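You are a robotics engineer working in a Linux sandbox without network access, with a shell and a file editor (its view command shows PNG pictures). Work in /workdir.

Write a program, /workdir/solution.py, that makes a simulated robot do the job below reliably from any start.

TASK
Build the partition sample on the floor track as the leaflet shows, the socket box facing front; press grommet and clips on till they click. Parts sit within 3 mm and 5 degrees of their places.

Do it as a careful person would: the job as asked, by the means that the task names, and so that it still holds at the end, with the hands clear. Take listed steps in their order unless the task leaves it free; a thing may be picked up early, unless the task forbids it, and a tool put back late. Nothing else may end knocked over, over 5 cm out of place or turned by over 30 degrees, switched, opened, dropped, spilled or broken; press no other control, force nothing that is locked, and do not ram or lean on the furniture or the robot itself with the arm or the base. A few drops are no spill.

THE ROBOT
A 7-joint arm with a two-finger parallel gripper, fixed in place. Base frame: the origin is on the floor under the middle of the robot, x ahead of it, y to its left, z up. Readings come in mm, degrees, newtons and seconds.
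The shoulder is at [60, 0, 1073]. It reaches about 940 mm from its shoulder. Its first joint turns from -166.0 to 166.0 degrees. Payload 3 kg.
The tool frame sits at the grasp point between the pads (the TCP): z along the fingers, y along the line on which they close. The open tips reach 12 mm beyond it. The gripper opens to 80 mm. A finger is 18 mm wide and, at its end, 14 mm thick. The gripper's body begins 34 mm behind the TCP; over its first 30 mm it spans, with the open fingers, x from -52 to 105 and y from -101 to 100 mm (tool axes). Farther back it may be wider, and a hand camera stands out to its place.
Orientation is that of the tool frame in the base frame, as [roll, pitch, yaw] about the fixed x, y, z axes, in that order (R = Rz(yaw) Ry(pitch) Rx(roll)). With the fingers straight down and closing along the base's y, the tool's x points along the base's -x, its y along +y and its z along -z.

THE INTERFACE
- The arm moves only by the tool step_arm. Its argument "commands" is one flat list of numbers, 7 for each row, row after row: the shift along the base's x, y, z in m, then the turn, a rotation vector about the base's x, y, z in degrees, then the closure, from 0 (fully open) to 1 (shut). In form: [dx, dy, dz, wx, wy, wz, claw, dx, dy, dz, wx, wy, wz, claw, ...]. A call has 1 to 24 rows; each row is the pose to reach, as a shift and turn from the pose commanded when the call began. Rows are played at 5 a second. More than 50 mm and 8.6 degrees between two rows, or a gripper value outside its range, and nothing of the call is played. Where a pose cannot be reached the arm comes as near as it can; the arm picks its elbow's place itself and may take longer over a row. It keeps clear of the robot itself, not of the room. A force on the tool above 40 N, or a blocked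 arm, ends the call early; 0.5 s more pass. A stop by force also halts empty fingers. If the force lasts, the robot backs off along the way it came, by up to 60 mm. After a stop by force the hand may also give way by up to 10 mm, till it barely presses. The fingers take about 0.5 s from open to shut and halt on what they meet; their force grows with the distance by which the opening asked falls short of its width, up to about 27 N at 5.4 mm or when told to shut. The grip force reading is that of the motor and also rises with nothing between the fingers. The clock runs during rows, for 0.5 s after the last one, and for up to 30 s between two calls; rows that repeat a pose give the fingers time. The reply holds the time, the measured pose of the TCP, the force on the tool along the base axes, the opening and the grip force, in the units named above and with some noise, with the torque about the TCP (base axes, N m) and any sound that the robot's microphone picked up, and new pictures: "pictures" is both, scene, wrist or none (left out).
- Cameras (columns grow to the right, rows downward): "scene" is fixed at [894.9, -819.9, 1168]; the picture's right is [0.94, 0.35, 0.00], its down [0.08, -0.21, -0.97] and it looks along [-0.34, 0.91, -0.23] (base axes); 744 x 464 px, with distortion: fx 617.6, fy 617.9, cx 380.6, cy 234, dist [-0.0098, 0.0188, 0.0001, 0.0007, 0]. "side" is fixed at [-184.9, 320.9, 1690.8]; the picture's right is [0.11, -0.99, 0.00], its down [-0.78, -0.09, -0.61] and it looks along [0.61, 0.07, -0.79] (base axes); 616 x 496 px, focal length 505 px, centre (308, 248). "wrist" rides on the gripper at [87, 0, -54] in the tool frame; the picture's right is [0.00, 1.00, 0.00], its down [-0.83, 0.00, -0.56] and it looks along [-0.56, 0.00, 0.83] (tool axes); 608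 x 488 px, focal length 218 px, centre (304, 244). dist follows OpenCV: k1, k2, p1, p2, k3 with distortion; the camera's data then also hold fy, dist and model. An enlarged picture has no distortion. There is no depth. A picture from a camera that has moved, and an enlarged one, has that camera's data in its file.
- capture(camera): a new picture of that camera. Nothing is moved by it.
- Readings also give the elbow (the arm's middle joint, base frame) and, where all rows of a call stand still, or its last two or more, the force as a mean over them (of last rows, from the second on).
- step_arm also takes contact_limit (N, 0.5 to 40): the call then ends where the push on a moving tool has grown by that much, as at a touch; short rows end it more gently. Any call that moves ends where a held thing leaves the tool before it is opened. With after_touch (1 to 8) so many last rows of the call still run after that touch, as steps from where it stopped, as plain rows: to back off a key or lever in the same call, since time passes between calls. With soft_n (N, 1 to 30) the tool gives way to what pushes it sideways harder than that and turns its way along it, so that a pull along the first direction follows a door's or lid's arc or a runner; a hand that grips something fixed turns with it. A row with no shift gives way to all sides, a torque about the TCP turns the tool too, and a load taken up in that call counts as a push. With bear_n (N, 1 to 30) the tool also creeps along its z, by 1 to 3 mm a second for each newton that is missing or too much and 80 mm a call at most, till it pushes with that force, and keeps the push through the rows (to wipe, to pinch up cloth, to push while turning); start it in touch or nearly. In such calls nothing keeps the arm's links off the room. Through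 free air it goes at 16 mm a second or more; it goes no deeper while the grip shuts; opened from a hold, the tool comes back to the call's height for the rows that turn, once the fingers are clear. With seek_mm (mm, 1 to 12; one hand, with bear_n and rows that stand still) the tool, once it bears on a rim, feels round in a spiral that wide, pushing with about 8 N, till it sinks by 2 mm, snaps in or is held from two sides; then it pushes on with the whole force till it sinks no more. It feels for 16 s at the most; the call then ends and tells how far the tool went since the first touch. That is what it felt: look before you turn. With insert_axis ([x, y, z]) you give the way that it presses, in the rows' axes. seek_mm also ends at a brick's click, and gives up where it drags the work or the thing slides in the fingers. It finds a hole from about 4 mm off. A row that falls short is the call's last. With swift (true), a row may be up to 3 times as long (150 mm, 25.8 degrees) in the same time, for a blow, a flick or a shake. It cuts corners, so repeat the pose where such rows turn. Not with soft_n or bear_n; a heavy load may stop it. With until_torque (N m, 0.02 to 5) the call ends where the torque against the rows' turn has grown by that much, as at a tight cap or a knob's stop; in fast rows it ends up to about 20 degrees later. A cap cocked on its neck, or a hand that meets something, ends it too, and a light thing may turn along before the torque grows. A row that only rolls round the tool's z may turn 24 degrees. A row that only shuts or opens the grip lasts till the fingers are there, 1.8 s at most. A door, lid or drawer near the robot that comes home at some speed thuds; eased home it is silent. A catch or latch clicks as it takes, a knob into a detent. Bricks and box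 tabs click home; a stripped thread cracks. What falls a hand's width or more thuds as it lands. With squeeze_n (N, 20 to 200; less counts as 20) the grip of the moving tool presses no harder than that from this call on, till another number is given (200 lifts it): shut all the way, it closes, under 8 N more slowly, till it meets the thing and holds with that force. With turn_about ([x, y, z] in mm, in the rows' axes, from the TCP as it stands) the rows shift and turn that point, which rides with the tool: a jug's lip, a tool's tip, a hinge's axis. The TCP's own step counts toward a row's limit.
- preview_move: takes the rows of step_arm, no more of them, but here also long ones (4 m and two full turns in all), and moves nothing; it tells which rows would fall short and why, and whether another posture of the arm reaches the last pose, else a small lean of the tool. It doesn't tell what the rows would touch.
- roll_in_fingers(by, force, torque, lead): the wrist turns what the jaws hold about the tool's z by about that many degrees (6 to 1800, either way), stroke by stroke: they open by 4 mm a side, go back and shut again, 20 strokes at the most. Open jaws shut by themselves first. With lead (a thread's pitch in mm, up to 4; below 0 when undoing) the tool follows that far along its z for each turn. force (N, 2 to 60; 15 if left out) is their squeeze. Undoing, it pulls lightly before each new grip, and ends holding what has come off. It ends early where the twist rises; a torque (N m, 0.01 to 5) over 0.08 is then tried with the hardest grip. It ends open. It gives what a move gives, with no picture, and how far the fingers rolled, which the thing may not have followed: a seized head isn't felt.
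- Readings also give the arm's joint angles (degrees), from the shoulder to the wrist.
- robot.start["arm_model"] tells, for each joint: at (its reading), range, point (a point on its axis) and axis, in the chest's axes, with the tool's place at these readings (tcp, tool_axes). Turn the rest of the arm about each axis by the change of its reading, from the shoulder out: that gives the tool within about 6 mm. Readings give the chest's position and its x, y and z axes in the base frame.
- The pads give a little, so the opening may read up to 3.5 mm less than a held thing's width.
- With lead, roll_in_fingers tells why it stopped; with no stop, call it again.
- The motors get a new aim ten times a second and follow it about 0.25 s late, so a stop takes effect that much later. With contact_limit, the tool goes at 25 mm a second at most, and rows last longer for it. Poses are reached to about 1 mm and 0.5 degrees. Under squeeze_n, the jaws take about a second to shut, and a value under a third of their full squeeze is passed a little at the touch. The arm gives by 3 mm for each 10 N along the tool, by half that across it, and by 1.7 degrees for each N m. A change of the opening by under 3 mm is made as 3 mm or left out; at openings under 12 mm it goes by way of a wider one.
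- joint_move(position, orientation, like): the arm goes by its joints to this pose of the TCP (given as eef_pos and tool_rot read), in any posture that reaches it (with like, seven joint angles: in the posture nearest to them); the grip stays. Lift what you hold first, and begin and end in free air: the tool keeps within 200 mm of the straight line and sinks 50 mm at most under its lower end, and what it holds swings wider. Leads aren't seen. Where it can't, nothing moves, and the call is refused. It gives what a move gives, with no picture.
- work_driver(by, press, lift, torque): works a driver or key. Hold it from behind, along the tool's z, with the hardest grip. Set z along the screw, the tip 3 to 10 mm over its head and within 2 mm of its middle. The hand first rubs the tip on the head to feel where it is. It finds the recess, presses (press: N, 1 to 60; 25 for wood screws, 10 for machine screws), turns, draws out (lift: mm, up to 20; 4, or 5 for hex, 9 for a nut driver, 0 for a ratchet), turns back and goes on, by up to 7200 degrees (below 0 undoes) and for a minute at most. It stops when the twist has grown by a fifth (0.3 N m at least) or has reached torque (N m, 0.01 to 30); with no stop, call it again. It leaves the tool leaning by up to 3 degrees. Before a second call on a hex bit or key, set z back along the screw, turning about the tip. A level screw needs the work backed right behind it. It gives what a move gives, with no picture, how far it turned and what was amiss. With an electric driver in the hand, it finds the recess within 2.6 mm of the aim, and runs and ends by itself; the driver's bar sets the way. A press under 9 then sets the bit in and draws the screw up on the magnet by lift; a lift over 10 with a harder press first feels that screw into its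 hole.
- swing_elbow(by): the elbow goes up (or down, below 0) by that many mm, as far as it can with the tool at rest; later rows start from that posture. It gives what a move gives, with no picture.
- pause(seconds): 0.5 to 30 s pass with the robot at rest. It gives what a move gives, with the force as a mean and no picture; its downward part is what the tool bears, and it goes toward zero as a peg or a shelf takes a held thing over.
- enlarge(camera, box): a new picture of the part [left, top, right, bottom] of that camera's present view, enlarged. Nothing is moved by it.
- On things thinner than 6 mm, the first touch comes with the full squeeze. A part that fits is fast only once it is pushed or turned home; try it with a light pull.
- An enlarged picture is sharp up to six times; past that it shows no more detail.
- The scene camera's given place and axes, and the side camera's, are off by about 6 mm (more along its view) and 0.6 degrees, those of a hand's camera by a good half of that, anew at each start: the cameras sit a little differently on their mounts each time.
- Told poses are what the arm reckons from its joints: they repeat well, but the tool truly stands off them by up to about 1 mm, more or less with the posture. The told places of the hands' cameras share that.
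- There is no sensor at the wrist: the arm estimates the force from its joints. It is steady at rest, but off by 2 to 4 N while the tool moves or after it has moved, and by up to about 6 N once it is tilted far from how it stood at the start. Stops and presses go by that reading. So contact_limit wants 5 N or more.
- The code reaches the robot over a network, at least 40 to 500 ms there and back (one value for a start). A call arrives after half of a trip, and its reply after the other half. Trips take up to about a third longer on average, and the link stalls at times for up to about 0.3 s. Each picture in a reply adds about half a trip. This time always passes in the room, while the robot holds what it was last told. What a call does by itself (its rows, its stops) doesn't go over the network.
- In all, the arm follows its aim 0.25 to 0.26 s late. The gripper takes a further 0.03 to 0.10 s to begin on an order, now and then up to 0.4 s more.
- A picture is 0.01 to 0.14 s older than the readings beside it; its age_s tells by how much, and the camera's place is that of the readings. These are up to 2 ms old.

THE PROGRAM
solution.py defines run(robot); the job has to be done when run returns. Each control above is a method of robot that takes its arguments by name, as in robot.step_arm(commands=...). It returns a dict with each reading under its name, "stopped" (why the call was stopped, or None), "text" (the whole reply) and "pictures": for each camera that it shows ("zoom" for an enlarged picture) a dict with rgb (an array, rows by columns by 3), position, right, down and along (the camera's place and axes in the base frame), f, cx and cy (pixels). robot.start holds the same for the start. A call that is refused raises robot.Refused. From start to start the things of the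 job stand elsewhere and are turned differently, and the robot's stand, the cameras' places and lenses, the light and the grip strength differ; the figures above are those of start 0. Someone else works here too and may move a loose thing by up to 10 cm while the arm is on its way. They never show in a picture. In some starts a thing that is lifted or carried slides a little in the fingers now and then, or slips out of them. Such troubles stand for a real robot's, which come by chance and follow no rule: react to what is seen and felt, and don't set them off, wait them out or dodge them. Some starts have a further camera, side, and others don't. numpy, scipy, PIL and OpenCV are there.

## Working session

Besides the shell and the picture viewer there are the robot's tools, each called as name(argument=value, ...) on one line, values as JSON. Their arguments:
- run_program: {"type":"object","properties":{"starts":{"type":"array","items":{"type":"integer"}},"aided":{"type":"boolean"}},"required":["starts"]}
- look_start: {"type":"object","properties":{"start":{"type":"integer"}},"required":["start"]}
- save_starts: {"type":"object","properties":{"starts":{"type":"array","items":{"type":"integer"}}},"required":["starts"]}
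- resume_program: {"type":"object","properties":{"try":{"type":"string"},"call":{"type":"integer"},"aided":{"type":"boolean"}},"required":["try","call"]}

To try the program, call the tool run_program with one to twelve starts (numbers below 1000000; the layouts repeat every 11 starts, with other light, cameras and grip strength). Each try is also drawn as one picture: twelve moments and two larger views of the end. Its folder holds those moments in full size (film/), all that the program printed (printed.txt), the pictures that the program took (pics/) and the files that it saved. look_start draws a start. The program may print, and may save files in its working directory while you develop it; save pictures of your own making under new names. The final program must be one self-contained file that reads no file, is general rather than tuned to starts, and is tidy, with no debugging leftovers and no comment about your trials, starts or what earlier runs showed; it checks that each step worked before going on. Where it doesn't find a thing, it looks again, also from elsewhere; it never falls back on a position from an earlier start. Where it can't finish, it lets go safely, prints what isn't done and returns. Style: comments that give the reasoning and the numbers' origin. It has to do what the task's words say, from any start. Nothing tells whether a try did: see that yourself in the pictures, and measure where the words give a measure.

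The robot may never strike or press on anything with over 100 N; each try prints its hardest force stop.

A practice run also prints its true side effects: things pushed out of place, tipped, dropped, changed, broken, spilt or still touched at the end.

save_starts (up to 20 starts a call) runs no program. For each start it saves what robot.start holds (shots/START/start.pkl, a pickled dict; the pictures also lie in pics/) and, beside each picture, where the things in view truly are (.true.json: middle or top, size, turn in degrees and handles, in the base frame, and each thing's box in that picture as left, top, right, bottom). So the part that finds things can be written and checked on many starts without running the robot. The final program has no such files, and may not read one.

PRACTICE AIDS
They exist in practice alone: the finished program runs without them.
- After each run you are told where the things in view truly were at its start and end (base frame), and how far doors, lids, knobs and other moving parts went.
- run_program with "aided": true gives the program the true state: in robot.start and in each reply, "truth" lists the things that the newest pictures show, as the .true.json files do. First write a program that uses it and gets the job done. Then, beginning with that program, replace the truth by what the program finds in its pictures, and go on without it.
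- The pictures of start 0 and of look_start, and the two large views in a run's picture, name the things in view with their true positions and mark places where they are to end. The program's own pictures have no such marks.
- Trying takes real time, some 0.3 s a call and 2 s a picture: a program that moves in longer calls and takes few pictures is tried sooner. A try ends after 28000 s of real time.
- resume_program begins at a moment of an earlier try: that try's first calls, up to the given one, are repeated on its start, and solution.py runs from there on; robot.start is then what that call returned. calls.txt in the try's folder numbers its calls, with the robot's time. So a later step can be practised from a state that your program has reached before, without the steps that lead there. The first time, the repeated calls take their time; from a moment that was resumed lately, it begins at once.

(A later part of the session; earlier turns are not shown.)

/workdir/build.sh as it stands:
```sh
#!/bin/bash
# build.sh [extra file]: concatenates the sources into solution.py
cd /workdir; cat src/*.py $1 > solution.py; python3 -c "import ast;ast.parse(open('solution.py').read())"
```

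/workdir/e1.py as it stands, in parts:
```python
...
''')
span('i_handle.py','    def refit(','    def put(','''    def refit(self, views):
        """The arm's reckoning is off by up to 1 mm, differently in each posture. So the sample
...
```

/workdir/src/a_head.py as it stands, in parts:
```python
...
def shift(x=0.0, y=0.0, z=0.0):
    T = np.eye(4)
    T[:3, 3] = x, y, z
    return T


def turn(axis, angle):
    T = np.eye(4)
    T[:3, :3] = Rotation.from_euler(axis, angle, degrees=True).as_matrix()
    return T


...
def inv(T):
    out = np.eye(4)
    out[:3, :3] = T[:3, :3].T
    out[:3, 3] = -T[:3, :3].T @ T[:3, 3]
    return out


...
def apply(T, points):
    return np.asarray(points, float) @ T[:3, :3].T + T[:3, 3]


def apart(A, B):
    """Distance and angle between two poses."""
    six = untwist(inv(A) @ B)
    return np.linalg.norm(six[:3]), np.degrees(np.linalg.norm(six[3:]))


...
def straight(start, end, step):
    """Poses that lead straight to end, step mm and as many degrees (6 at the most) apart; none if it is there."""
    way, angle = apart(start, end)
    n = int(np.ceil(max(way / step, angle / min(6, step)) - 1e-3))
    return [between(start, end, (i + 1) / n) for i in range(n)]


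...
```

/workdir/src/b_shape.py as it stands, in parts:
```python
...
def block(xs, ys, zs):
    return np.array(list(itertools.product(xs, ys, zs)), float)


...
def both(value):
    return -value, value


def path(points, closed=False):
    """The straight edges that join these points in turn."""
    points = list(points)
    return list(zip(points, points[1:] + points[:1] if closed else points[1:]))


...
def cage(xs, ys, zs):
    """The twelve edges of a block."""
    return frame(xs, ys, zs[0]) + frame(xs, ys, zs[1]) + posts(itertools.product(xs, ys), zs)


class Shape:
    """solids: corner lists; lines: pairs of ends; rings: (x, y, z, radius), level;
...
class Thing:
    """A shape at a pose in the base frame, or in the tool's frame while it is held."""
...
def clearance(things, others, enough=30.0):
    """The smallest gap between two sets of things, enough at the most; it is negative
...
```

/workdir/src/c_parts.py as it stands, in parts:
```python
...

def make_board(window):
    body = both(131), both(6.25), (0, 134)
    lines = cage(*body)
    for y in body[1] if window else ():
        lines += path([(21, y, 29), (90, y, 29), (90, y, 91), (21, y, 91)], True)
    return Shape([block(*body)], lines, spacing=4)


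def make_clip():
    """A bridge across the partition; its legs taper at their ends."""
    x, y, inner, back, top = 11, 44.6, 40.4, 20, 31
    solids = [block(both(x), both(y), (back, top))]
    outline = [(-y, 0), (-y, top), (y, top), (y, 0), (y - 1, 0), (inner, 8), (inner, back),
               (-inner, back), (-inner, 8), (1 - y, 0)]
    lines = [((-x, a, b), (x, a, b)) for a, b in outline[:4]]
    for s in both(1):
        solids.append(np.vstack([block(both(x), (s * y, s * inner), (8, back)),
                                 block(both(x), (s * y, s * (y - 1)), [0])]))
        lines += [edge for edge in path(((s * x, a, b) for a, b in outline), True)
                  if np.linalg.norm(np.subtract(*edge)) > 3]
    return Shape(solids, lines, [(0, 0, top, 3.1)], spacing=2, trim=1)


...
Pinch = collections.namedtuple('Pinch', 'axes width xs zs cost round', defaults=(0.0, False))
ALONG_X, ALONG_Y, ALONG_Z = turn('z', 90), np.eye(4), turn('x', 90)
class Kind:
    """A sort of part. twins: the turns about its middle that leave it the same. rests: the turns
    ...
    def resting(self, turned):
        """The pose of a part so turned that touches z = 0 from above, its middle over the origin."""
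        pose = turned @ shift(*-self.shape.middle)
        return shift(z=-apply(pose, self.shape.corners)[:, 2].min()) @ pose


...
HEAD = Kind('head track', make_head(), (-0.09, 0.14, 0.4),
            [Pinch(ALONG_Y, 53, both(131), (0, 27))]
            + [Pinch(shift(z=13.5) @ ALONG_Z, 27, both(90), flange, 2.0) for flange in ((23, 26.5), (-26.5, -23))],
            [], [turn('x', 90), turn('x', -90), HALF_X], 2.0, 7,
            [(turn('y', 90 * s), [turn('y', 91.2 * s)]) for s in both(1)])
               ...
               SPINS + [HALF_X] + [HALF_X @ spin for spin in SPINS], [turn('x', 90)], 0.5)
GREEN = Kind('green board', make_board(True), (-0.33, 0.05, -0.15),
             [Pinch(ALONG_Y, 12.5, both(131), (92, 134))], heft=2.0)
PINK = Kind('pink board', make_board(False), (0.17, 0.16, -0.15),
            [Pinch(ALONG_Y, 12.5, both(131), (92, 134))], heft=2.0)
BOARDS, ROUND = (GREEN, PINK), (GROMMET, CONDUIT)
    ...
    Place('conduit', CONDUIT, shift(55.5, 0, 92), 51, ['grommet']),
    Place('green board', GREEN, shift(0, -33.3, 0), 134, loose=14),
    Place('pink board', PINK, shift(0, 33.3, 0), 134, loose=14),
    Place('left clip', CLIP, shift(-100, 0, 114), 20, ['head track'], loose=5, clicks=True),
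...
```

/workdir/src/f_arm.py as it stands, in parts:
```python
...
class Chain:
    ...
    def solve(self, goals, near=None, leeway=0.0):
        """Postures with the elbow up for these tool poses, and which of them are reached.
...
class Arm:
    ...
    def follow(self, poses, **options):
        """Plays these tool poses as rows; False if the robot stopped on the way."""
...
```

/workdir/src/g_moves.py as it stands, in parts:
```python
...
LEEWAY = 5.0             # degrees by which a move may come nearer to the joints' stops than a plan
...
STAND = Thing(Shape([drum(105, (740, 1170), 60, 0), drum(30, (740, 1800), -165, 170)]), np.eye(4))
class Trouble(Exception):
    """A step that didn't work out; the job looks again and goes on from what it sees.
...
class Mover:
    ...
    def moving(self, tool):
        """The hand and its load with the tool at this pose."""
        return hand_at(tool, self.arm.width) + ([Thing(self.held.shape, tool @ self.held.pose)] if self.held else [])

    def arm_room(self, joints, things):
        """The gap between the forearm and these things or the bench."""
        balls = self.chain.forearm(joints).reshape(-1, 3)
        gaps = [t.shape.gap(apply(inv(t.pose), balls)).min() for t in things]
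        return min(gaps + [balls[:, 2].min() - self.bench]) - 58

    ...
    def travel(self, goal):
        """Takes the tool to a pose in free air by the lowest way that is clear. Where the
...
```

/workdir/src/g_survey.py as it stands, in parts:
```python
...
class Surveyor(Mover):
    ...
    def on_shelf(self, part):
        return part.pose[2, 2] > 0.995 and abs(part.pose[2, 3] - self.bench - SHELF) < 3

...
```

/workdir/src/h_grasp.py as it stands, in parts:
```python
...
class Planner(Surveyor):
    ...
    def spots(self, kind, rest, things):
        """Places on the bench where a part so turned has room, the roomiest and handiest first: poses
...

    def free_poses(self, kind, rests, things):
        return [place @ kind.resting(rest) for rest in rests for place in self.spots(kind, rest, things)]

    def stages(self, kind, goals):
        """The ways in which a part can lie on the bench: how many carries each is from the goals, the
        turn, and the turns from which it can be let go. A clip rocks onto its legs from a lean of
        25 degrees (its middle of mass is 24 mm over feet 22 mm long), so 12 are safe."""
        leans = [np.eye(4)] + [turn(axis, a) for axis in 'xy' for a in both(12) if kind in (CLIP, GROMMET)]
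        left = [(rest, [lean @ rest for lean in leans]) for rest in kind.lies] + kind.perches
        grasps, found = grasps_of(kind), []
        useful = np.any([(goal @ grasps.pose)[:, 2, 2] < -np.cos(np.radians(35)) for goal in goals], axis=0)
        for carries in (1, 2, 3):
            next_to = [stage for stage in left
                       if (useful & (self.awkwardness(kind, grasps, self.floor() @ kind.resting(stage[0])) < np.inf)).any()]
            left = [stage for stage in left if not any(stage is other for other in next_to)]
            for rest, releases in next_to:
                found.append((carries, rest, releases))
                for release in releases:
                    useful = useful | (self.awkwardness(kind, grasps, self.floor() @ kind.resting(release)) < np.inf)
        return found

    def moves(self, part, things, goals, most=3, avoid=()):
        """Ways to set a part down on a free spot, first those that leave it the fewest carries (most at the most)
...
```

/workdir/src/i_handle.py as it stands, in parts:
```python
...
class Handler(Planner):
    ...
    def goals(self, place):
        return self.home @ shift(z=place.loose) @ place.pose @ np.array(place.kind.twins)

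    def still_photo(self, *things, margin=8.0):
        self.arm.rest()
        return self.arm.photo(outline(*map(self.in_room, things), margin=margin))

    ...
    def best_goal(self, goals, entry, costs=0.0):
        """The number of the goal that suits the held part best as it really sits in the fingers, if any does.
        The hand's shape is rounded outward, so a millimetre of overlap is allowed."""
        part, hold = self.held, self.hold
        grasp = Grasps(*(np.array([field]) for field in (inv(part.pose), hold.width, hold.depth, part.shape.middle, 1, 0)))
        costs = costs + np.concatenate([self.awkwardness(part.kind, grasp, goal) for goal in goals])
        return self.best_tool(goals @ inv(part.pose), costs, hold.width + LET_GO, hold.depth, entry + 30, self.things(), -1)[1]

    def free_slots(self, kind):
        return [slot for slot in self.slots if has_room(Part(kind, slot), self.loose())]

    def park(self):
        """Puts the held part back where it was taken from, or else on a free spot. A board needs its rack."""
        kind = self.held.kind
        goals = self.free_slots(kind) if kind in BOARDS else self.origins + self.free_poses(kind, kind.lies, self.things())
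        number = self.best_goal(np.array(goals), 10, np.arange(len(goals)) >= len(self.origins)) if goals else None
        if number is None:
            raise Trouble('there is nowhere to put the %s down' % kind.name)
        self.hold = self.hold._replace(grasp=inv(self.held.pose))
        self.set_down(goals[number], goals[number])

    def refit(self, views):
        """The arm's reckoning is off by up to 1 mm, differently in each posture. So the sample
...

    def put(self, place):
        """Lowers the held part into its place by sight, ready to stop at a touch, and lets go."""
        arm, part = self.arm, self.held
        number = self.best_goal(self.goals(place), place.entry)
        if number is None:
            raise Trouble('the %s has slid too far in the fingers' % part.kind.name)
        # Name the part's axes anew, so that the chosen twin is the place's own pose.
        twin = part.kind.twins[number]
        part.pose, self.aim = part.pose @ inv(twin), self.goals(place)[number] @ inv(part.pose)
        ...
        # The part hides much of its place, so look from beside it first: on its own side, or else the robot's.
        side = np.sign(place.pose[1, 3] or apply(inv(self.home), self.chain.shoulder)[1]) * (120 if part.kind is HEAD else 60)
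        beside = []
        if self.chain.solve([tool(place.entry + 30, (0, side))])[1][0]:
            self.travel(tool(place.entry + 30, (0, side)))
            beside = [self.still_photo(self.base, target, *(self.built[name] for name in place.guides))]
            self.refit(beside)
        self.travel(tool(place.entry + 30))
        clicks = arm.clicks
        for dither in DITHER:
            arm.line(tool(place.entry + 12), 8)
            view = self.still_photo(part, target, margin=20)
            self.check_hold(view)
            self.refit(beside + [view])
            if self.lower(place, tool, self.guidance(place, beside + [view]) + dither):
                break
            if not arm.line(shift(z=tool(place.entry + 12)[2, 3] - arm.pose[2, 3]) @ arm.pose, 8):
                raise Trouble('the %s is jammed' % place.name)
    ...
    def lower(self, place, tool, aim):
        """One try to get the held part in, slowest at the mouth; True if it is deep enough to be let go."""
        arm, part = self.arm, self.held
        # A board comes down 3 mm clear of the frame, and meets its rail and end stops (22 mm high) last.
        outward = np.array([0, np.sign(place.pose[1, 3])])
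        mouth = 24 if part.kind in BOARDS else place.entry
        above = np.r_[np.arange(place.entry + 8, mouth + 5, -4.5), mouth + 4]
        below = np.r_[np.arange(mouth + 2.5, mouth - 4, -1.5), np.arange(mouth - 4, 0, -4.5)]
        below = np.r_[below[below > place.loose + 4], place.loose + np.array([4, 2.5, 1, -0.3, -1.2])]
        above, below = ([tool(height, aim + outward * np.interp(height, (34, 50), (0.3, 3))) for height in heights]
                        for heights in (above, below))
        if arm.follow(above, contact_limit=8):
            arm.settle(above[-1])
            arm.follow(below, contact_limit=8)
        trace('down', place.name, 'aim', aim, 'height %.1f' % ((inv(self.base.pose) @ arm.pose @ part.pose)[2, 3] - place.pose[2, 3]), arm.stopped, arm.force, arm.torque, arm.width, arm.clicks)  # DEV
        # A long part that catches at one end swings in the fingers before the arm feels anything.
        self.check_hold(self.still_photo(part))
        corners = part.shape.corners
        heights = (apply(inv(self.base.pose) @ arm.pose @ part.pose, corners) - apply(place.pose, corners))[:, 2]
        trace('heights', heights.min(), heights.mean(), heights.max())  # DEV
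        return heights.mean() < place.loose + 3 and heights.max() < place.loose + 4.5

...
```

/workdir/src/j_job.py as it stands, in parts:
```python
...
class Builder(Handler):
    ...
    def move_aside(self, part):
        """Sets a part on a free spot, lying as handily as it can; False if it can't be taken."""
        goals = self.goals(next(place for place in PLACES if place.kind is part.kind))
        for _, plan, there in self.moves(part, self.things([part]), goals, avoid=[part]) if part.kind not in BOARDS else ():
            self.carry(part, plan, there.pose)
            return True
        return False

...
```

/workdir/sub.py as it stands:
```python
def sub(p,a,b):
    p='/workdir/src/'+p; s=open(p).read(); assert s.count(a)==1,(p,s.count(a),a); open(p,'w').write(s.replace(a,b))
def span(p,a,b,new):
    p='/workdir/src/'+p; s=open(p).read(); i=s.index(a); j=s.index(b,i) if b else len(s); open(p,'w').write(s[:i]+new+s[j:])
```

View /workdir/v/a.png

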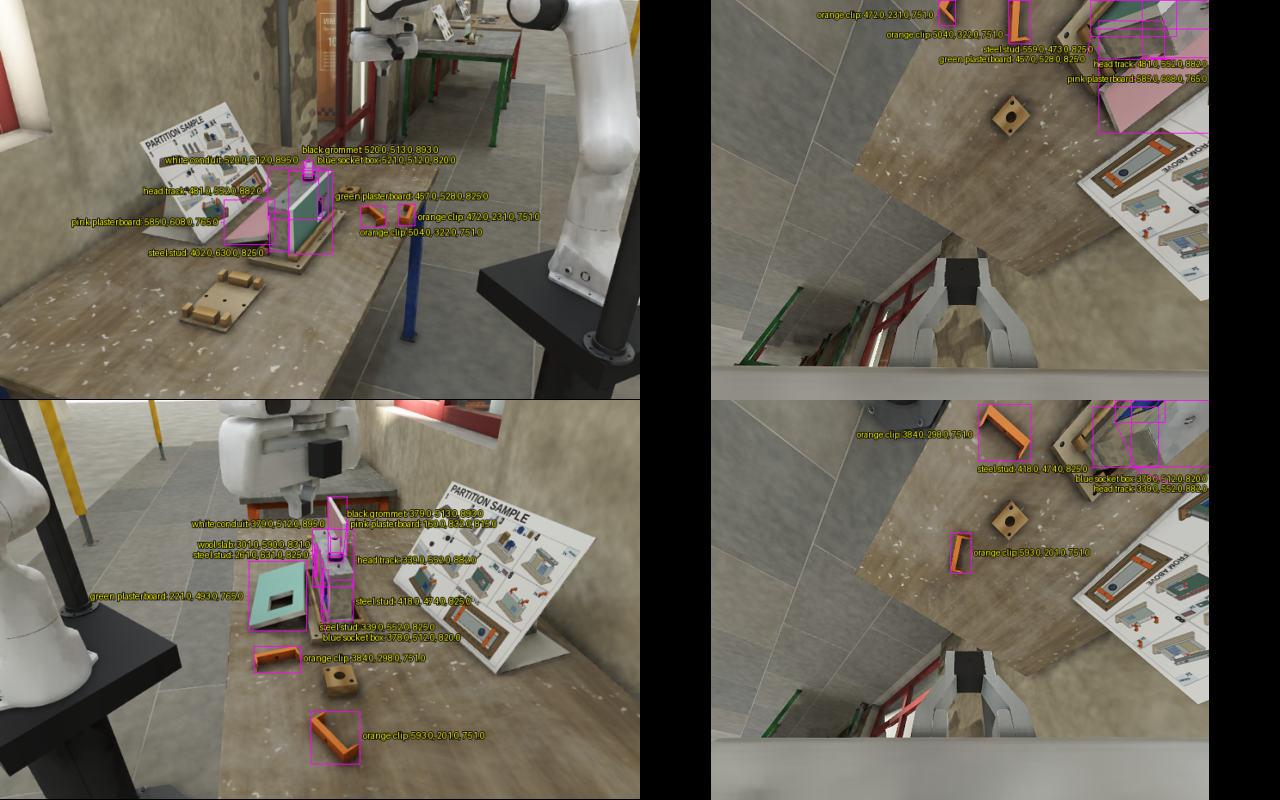

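```bash
cd /workdir && python3 - <<'E'
from sub import *
sub('c_parts.py',"shift(0, -33.3, 0), 134, loose=14)","shift(0, -33.3, 0), 24, loose=14)")
sub('c_parts.py',"shift(0, 33.3, 0), 134, loose=14)","shift(0, 33.3, 0), 24, loose=14)")
span('i_handle.py','    def put(self, place):','        clicks = arm.clicks\n','''    def glide(self, goal):
        """A board is heavy and topples easily, so it is carried low if there is room: up to the
        goal's height, across to the line of its slot, and edgewise along that. False if there is none."""
        arm, things = self.arm, self.things() + [STAND]
        way, along = goal[:3, 3] - arm.pose[:3, 3], self.home[:3, 0]
        corners = [arm.pose, shift(z=way[2]) @ arm.pose, shift(*-along * (way @ along)) @ goal, goal]
        poses = [pose for start, end in zip(corners, corners[1:]) for pose in straight(start, end, 15)]
        joints, reached = self.chain.solve(poses, arm.joints, LEEWAY)
        if not reached.all() or self.arm_room(joints, things) < 10 or any(clearance(self.moving(pose), things, 3) < 3 for pose in poses):
            return False
        if not arm.follow(poses, contact_limit=10) and arm.stopped:
            raise Trouble('the arm was stopped on its way')
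        return max(apart(arm.pose, goal)) < 4

    def approach(self, place, tool):
        """Brings the held part over its place. It hides much of that, so the way leads past a look
        from beside it: on the part's own side, or else the robot's. Returns that view in a list."""
        if place.kind in BOARDS and self.glide(tool(place.entry + 12)):
            return []
        side = np.sign(place.pose[1, 3] or apply(inv(self.home), self.chain.shoulder)[1]) * (120 if place.kind is HEAD else 60)
        views = []
        if self.chain.solve([tool(place.entry + 30, (0, side))])[1][0]:
            self.travel(tool(place.entry + 30, (0, side)))
            guides = [self.built[name] for name in place.guides]
            views = [self.still_photo(self.base, Thing(place.kind.shape, self.home @ place.pose), *guides)]
            self.refit(views)
        self.travel(tool(place.entry + 30))
        return views

    def put(self, place):
        """Lowers the held part into its place by sight, ready to stop at a touch, and lets go."""
        arm, part = self.arm, self.held
        number = self.best_goal(self.goals(place), place.entry)
        if number is None:
            raise Trouble('the %s has slid too far in the fingers' % part.kind.name)
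        # Name the part's axes anew, so that the chosen twin is the place's own pose.
        twin = part.kind.twins[number]
        part.pose, self.aim = part.pose @ inv(twin), self.goals(place)[number] @ inv(part.pose)
        target = Thing(part.shape, self.home @ place.pose)

        def tool(height, aside=(0, 0)):
            """A board keeps off the frame till it is just over its rail and end stops (22 mm high)."""
            off = np.sign(place.pose[1, 3]) * np.interp(height, (28, 36, 54), (0.3, 5, 10))
            return self.base.pose @ shift(aside[0], aside[1] + off, height) @ place.pose @ inv(part.pose)

        beside = self.approach(place, tool)
''')
span('i_handle.py',"        # A board comes down 3 mm clear","        if arm.follow(above","""        mouth = place.entry
        below = np.r_[np.arange(mouth + 2.5, mouth - 4, -1.5), np.arange(mouth - 4, 0, -4.5)]
        below = np.r_[below[below > place.loose + 4], place.loose + np.array([4, 2.5, 1, -0.3, -1.2])]
        above, below = ([tool(height, aim) for height in heights] for heights in ((mouth + 8, mouth + 4), below))
""")
E
cat sub.py; ./build.sh; grep -n "def put" -A52 src/i_handle.py; cat dev.py | head -30; timeout 570 python3 -u sim.py 0 1 2 3
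```

```text
def sub(p,a,b):
    p='/workdir/src/'+p; s=open(p).read(); assert s.count(a)==1,(p,s.count(a),a); open(p,'w').write(s.replace(a,b))
def span(p,a,b,new):
    p='/workdir/src/'+p; s=open(p).read(); i=s.index(a); j=s.index(b,i) if b else len(s); open(p,'w').write(s[:i]+new+s[j:])
261:    def put(self, place):
262-        """Lowers the held part into its place by sight, ready to stop at a touch, and lets go."""
263-        arm, part = self.arm, self.held
264-        number = self.best_goal(self.goals(place), place.entry)
265-        if number is None:
266-            raise Trouble('the %s has slid too far in the fingers' % part.kind.name)
267-        # Name the part's axes anew, so that the chosen twin is the place's own pose.
268-        twin = part.kind.twins[number]
269-        part.pose, self.aim = part.pose @ inv(twin), self.goals(place)[number] @ inv(part.pose)
270-        target = Thing(part.shape, self.home @ place.pose)
271-
272-        def tool(height, aside=(0, 0)):
273-            """A board keeps off the frame till it is just over its rail and end stops (22 mm high)."""
274-            off = np.sign(place.pose[1, 3]) * np.interp(height, (28, 36, 54), (0.3, 5, 10))
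275-            return self.base.pose @ shift(aside[0], aside[1] + off, height) @ place.pose @ inv(part.pose)
276-
277-        beside = self.approach(place, tool)
278-        clicks = arm.clicks
279-        for dither in DITHER:
280-            arm.line(tool(place.entry + 12), 8)
281-            view = self.still_photo(part, target, margin=20)
282-            self.check_hold(view)
283-            self.refit(beside + [view])
284-            if self.lower(place, tool, self.guidance(place, beside + [view]) + dither):
285-                break
286-            if not arm.line(shift(z=tool(place.entry + 12)[2, 3] - arm.pose[2, 3]) @ arm.pose, 8):
287-                raise Trouble('the %s is jammed' % place.name)
288-        else:
289-            raise Trouble('the %s does not go in' % place.name)
290-        self.let_go(arm.pose @ part.pose if place.clicks else self.base.pose @ place.pose)
291-        self.built[place.name] = part
292-        if arm.clicks > clicks:
293-            self.clicked.add(place.name)
294-        self.measure(place.name)
295-
296-    def lower(self, place, tool, aim):
297-        """One try to get the held part in, slowest at the mouth; True if it is deep enough to be let go."""
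298-        arm, part = self.arm, self.held
299-        mouth = place.entry
300-        below = np.r_[np.arange(mouth + 2.5, mouth - 4, -1.5), np.arange(mouth - 4, 0, -4.5)]
301-        below = np.r_[below[below > place.loose + 4], place.loose + np.array([4, 2.5, 1, -0.3, -1.2])]
302-        above, below = ([tool(height, aim) for height in heights] for heights in ((mouth + 8, mouth + 4), below))
303-        if arm.follow(above, contact_limit=8):
304-            arm.settle(above[-1])
305-            arm.follow(below, contact_limit=8)
306-        trace('down', place.name, 'aim', aim, 'height %.1f' % ((inv(self.base.pose) @ arm.pose @ part.pose)[2, 3] - place.pose[2, 3]), arm.stopped, arm.force, arm.torque, arm.width, arm.clicks)  # DEV
307-        # A long part that catches at one end swings in the fingers before the arm feels anything.
308-        self.check_hold(self.still_photo(part))
309-        corners = part.shape.corners
310-        heights = (apply(inv(self.base.pose) @ arm.pose @ part.pose, corners) - apply(place.pose, corners))[:, 2]
311-        trace('heights', heights.min(), heights.mean(), heights.max())  # DEV
312-        return heights.mean() < place.loose + 3 and heights.max() < place.loose + 4.5
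313-
import glob,pickle,sys,time
for f in sorted(glob.glob('/workdir/src/*.py')): exec(compile(open(f).read(),f,'exec'))
from mont import mont
TRACE='/dev/stdout'
np.set_printoptions(precision=2,suppress=True,linewidth=170)
def overlay(view,things,others=(),slack=0.4,k=1,crop=False):
    im=cv2.resize(view.rgb,None,fx=k,fy=k,interpolation=cv2.INTER_CUBIC)
    for th in things:
        t=Trace(th,view,others,1.0)
        if not t.count: continue
        m,w,_=t.match(slack)
        for p,ww in zip(t.pixels,w):
            c=tuple(int(x) for x in ((p+.5)*k-.5)*16)
            cv2.circle(im,c,14,(0,255,0) if ww>.3 else (255,0,0),-1,cv2.LINE_AA,4)
    return im
def oldviews(S,mount):
    out=[]
    for s in S:
        T=np.eye(4);T[:3,:3]=s['R'];T[:3,3]=s['p']
        out.append(View(s['pic'],mount,T,80))
    return out
def section(views,pose,axis,rng,a,b,k=12,step=2.0):
    """votes for edges parallel to axis, over the cross-section a x b"""
    oth=[i for i in range(3) if i!=axis]
    A,Bv=np.meshgrid(np.arange(a[0],a[1],1/k),np.arange(b[1],b[0],-1/k))
    tot=np.zeros(A.shape);cnt=np.zeros(A.shape)
    for v in views:
        g=cv2.GaussianBlur(v.image,(0,0),.7)
        acc=np.zeros(A.shape+(3,));n=np.zeros(A.shape)
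        for t in np.arange(rng[0],rng[1],step):
0 True 15 takes 2030 rows 72s []
     clip cost 15.1 w 4 d 10 at [-17.4 -42.5  10.6] tilt 30/48 camz -0.50 r 641
     clip cost 15.0 w 4 d 10 at [-17.4  42.5  10.6] tilt 30/48 camz -0.50 r 518
1 True 17 takes 2323 rows 119s []
     clip cost 15.0 w 4 d 10 at [-17.4  42.5  10.6] tilt 30/48 camz -0.50 r 608
     clip cost 15.5 w 4 d 10 at [-17.4 -42.5  10.6] tilt 30/48 camz -0.50 r 630
2 True 15 takes 2041 rows 69s []
     stud cost 8.7 w 35 d 16 at [  0.  -23.3 125.8] tilt 25/25 camz 0.42 r 881
     clip cost 14.8 w 4 d 10 at [-17.4 -42.5  10.6] tilt 30/48 camz -0.50 r 640
     clip cost 14.9 w 4 d 10 at [-17.4  42.5  10.6] tilt 30/48 camz -0.50 r 640
3 True 14 takes 1782 rows 42s []
     box cost 7.1 w 28 d 10 at [ 1.4  0.8 87.9] tilt 10/10 camz -0.17 r 814
     clip cost 16.1 w 4 d 10 at [-18.   42.5  11. ] tilt 35/43 camz -0.57 r 654
     clip cost 16.2 w 4 d 10 at [-17.4  42.5  10.6] tilt 30/48 camz -0.50 r 534
```

```bash
cd /workdir && python3 - <<'E'
from sub import *
span('c_parts.py','def make_board(window):','def make_clip','''def make_board(window):
    xs, ys, zs = both(131), both(6.25), (0, 134)
    solids, lines = [block(xs, ys, zs)], cage(xs, ys, zs)
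    if window:
        solids = [block(x, ys, z) for x, z in (((-131, 21), zs), ((21, 90), (0, 29)), ((21, 90), (91, 134)), ((90, 131), zs))]
        lines += [edge for y in ys for edge in path([(21, y, 29), (90, y, 29), (90, y, 91), (21, y, 91)], True)]
    return Shape(solids, lines, spacing=4)


''')
sub('c_parts.py','''GREEN = Kind('green board', make_board(True), (-0.33, 0.05, -0.15),
             [Pinch(ALONG_Y, 12.5, both(131), (92, 134))], heft=2.0)
''','''# A board on its face is too wide for the jaws, but the green one can be taken beside its window.
GREEN = Kind('green board', make_board(True), (-0.33, 0.05, -0.15),
             [Pinch(ALONG_Y, 12.5, both(131), (92, 134)), Pinch(shift(110.5) @ ALONG_X, 41, both(6.25), (29, 91), 5.0)],
             [], [turn('x', 90), turn('x', -90)], 2.0)
''')
sub('i_handle.py','''        """Puts the held part back where it was taken from, or else on a free spot. A board needs its rack."""
        kind = self.held.kind
        goals = self.free_slots(kind) if kind in BOARDS else self.origins + self.free_poses(kind, kind.lies, self.things())
        number = self.best_goal(np.array(goals), 10, np.arange(len(goals)) >= len(self.origins)) if goals else None
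''','''        """Puts the held part back where it was taken from (a board into its rack), or else on a free spot."""
        kind = self.held.kind
        homes = self.free_slots(kind) if kind in BOARDS else self.origins
        goals = homes + [place @ kind.resting(rest) for rest in kind.lies for place in self.spots(kind, rest, self.things())]
        number = self.best_goal(np.array(goals), 10, np.arange(len(goals)) >= len(homes)) if goals else None
''')
span('h_grasp.py','    def free_poses','    def stages','')
sub('j_job.py',"""        for _, plan, there in self.moves(part, self.things([part]), goals, avoid=[part]) if part.kind not in BOARDS else ():
""","""        racked = part.kind in BOARDS and self.on_shelf(part)
        for _, plan, there in () if racked else self.moves(part, self.things([part]), goals, avoid=[part]):
""")
E
./build.sh; cat t35.py; cat t3.py | head -60
```

```text
"""planner on the fallen poses"""
from sim import *
from drops import load_drops
import drops
sel=[int(a) for a in sys.argv[1:]]
for k,d in enumerate(load_drops()):
    if sel and k not in sel or not d['truth'] or k in (5,29): continue
    m,B=sim_world(d['n']); place=PLACE[d['name']]; kind=place.kind
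    KK={getattr(dev,n).name:getattr(dev,n) for n in 'BASE LEAFLET HOLDER STUD WOOL BOX HEAD GROMMET CONDUIT GREEN PINK CLIP RACK'.split()}
    T=[Part(KK[t.kind.name],t.pose) if hasattr(t,'kind') else Thing(PROP,t.pose) for t in d['things']]
    m.parts=[t for t in T if hasattr(t,'kind') and t.kind.pinches]; m.fixtures=[t for t in T if t not in m.parts]
    m.base=m.fixtures[0]; m.home=m.base.pose=d['home']; m.bench=d['bench']
    for p in list(m.parts):
        for pl in PLACES:
            if pl.kind is p.kind and max(apart(p.pose,m.home@pl.pose))<5: m.built[pl.name]=p; m.clicked.add(pl.name)
    for p in m.loose():
        if p.kind is kind: m.fixtures.append(Thing(p.shape,p.pose)); m.parts.remove(p)
    m.slots=[t.pose@s for t in m.fixtures if t.shape is RACK.shape for s in SLOTS]
    p=Part(kind,pickle.load(open(f'v/fallen{k}.pkl','rb'))); square_up(p,[],[],m.bench); m.parts.append(p); m.adopt(p)
    where=apply(inv(m.home),p.middle).round(); up=p.pose[2,:3].round(2); LOG.clear(); t=time.time(); dev.PATIENCE=3
    if any(g not in m.built for g in place.guides):
        for g in place.guides:
            if g not in m.built: q=Part(PLACE[g].kind,m.home@PLACE[g].pose); m.parts.append(q); m.built[g]=q
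    ad=p in m.built.values()
    ok=one_step(m,place.name)
    print(k,place.name,'OK' if ok else 'FAIL','adopted'*ad,where,'up',up,len(m.takes),'takes',[x[1].split()[1] for x in m.takes],'%.0fs'%(time.time()-t),troubles()[:2],flush=True)
from dev import *
LEAF={0:(679,575,-41),1:(225,876,0),2:(792,-535,-148),3:(665,716,-44),4:(768,723,-44),7:(814,65,-86),8:(608,734,-38),9:(571,683,-61),10:(639,713,-34),5:(733,549,-32),6:(670,638,-42)}
def describe(part,plan):
    a=part.pose@plan.grasp; b=plan.goal@plan.grasp
    return 'cost %.1f w %.0f d %.0f at %s tilt %.0f/%.0f camz %.2f r %.0f'%(plan.cost,plan.width,plan.depth,plan.grasp[:3,3].round(1),np.degrees(np.arccos(-a[2,2]*.999999)),np.degrees(np.arccos(-b[2,2]*.999999)),a[2,0],np.hypot(a[0,3]-60,a[1,3]))
def world(n,cls=None):
    m=(cls or Planner)(FakeRobot(n)); m.bench=739.5; m.tallest=142
    m.parts=truth_parts(shot_truth(n))
    g=[p for p in m.parts if p.kind is GREEN][0]
    B=g.pose@shift(325,-8,10); m.base=Part(BASE,B); m.home=B
    c=[p for p in m.parts if p.kind is CONDUIT][0]; L=LEAF[n%11]
    m.fixtures=[m.base,Part(LEAFLET,shift(*L[:2],740)@turn('z',L[2])),Part(HOLDER,c.pose@shift(z=-8))]+[Part(RACK,g.pose@inv(SLOTS[0]))]; m.rack=m.fixtures[-1]
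    feet=np.vstack([apply(inv(B)@t.pose,t.shape.corners)[:,:2] for t in m.things() if t.shape not in (GREEN.shape,PINK.shape)]); m.trodden=feet.min(0),feet.max(0)
    return m,B
if __name__=='__main__':
  for n in map(int,sys.argv[1:]):
    m,B=world(n); T=time.time()
    print('=== start',n,len(m.parts),'base r %.0f'%np.hypot(B[0,3]-60,B[1,3]))
    loose=list(m.parts)
    G=lambda place:[B@shift(z=place.loose)@place.pose@tw for tw in place.kind.twins]
    for k,place in enumerate(PLACES):
        t=time.time()
        goals=G(place)
        cands=[p for p in loose if p.kind is place.kind]
        for it in range(4):
            plans=[(m.plan(p,m.things([p]),goals,place.entry),p) for p in cands]
            plans=[x for x in plans if x[0]]
            if plans:
                plan,p=min(plans,key=lambda x:x[0].cost)
                if plan.cost>5.5 or time.time()-t>10: print('%-12s'%place.name,describe(p,plan),'%.1fs'%(time.time()-t))
                break
            p=cands[0]
            d=m.detour(p,m.things([p]),goals,place.entry,3)
            if not d: print(place.name,'NO WAY',np.hypot(p.pose[0,3]-60,p.pose[1,3]),'%.1fs'%(time.time()-t)); break
            print('   detour',place.name,describe(p,d[0]),apply(inv(B),d[1][:3,3]).round(),'%.1fs'%(time.time()-t)); p.pose=d[1]
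        p.pose=B@place.pose; loose.remove(p)
    print('   total %.0fs'%(time.time()-T))
```

```bash
cd /workdir && ./build.sh && wc -l solution.py src/*.py && cat build.sh && ls
```

```text
  2512 solution.py
    84 src/a_head.py
   185 src/b_shape.py
   222 src/c_parts.py
   218 src/d_view.py
   249 src/e_find.py
   196 src/e_tumble.py
   189 src/f_arm.py
   155 src/g_moves.py
   205 src/g_survey.py
   241 src/h_grasp.py
   369 src/i_handle.py
   173 src/j_job.py
    26 src/z_dev.py
  5024 total
#!/bin/bash
# build.sh [extra file]: concatenates the sources into solution.py
cd /workdir; cat src/*.py $1 > solution.py; python3 -c "import ast;ast.parse(open('solution.py').read())"
base0.py
build.sh
cal0.pkl
cal1.pkl
cal10.pkl
dev.py
drops.py
e1.py
fmt.py
good_014.py
good_017.py
good_020.py
good_024.py
good_027.py
hand_view.py
log.sh
m5.py
meas0.py
meas1.py
meas2.py
meas3.py
meas4.py
mkres.py
mont.py
old_handle.py
one.py
pics
planview.py
runs
scen.py
shots
sim.py
solution.py
src
st.py
start0
states.pkl
steps.pkl
sub.py
t1.py
t10.py
t11.py
t12.py
t13.py
t14.py
t15.py
t16.py
t17.py
t18.py
t19.py
t2.py
t20.py
t21.py
t22.py
t23.py
t24.py
t25.py
t26.py
t27.py
t28.py
t29.py
t3.py
t30.py
t31.py
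t32.py
t33.py
t34.py
t35.py
t36.py
t4.py
t40.py
t41.py
t42.py
t43.py
t44.py
t45.py
t46.py
t47.py
t48.py
t5.py
t6.py
t7.py
t8.py
t9.py
t_ik.py
v
why.py
why2.py
x_drop.py
x_fric.py
x_fric2.py
x_job.py
x_lay.py
x_res.py
x_survey.py
```

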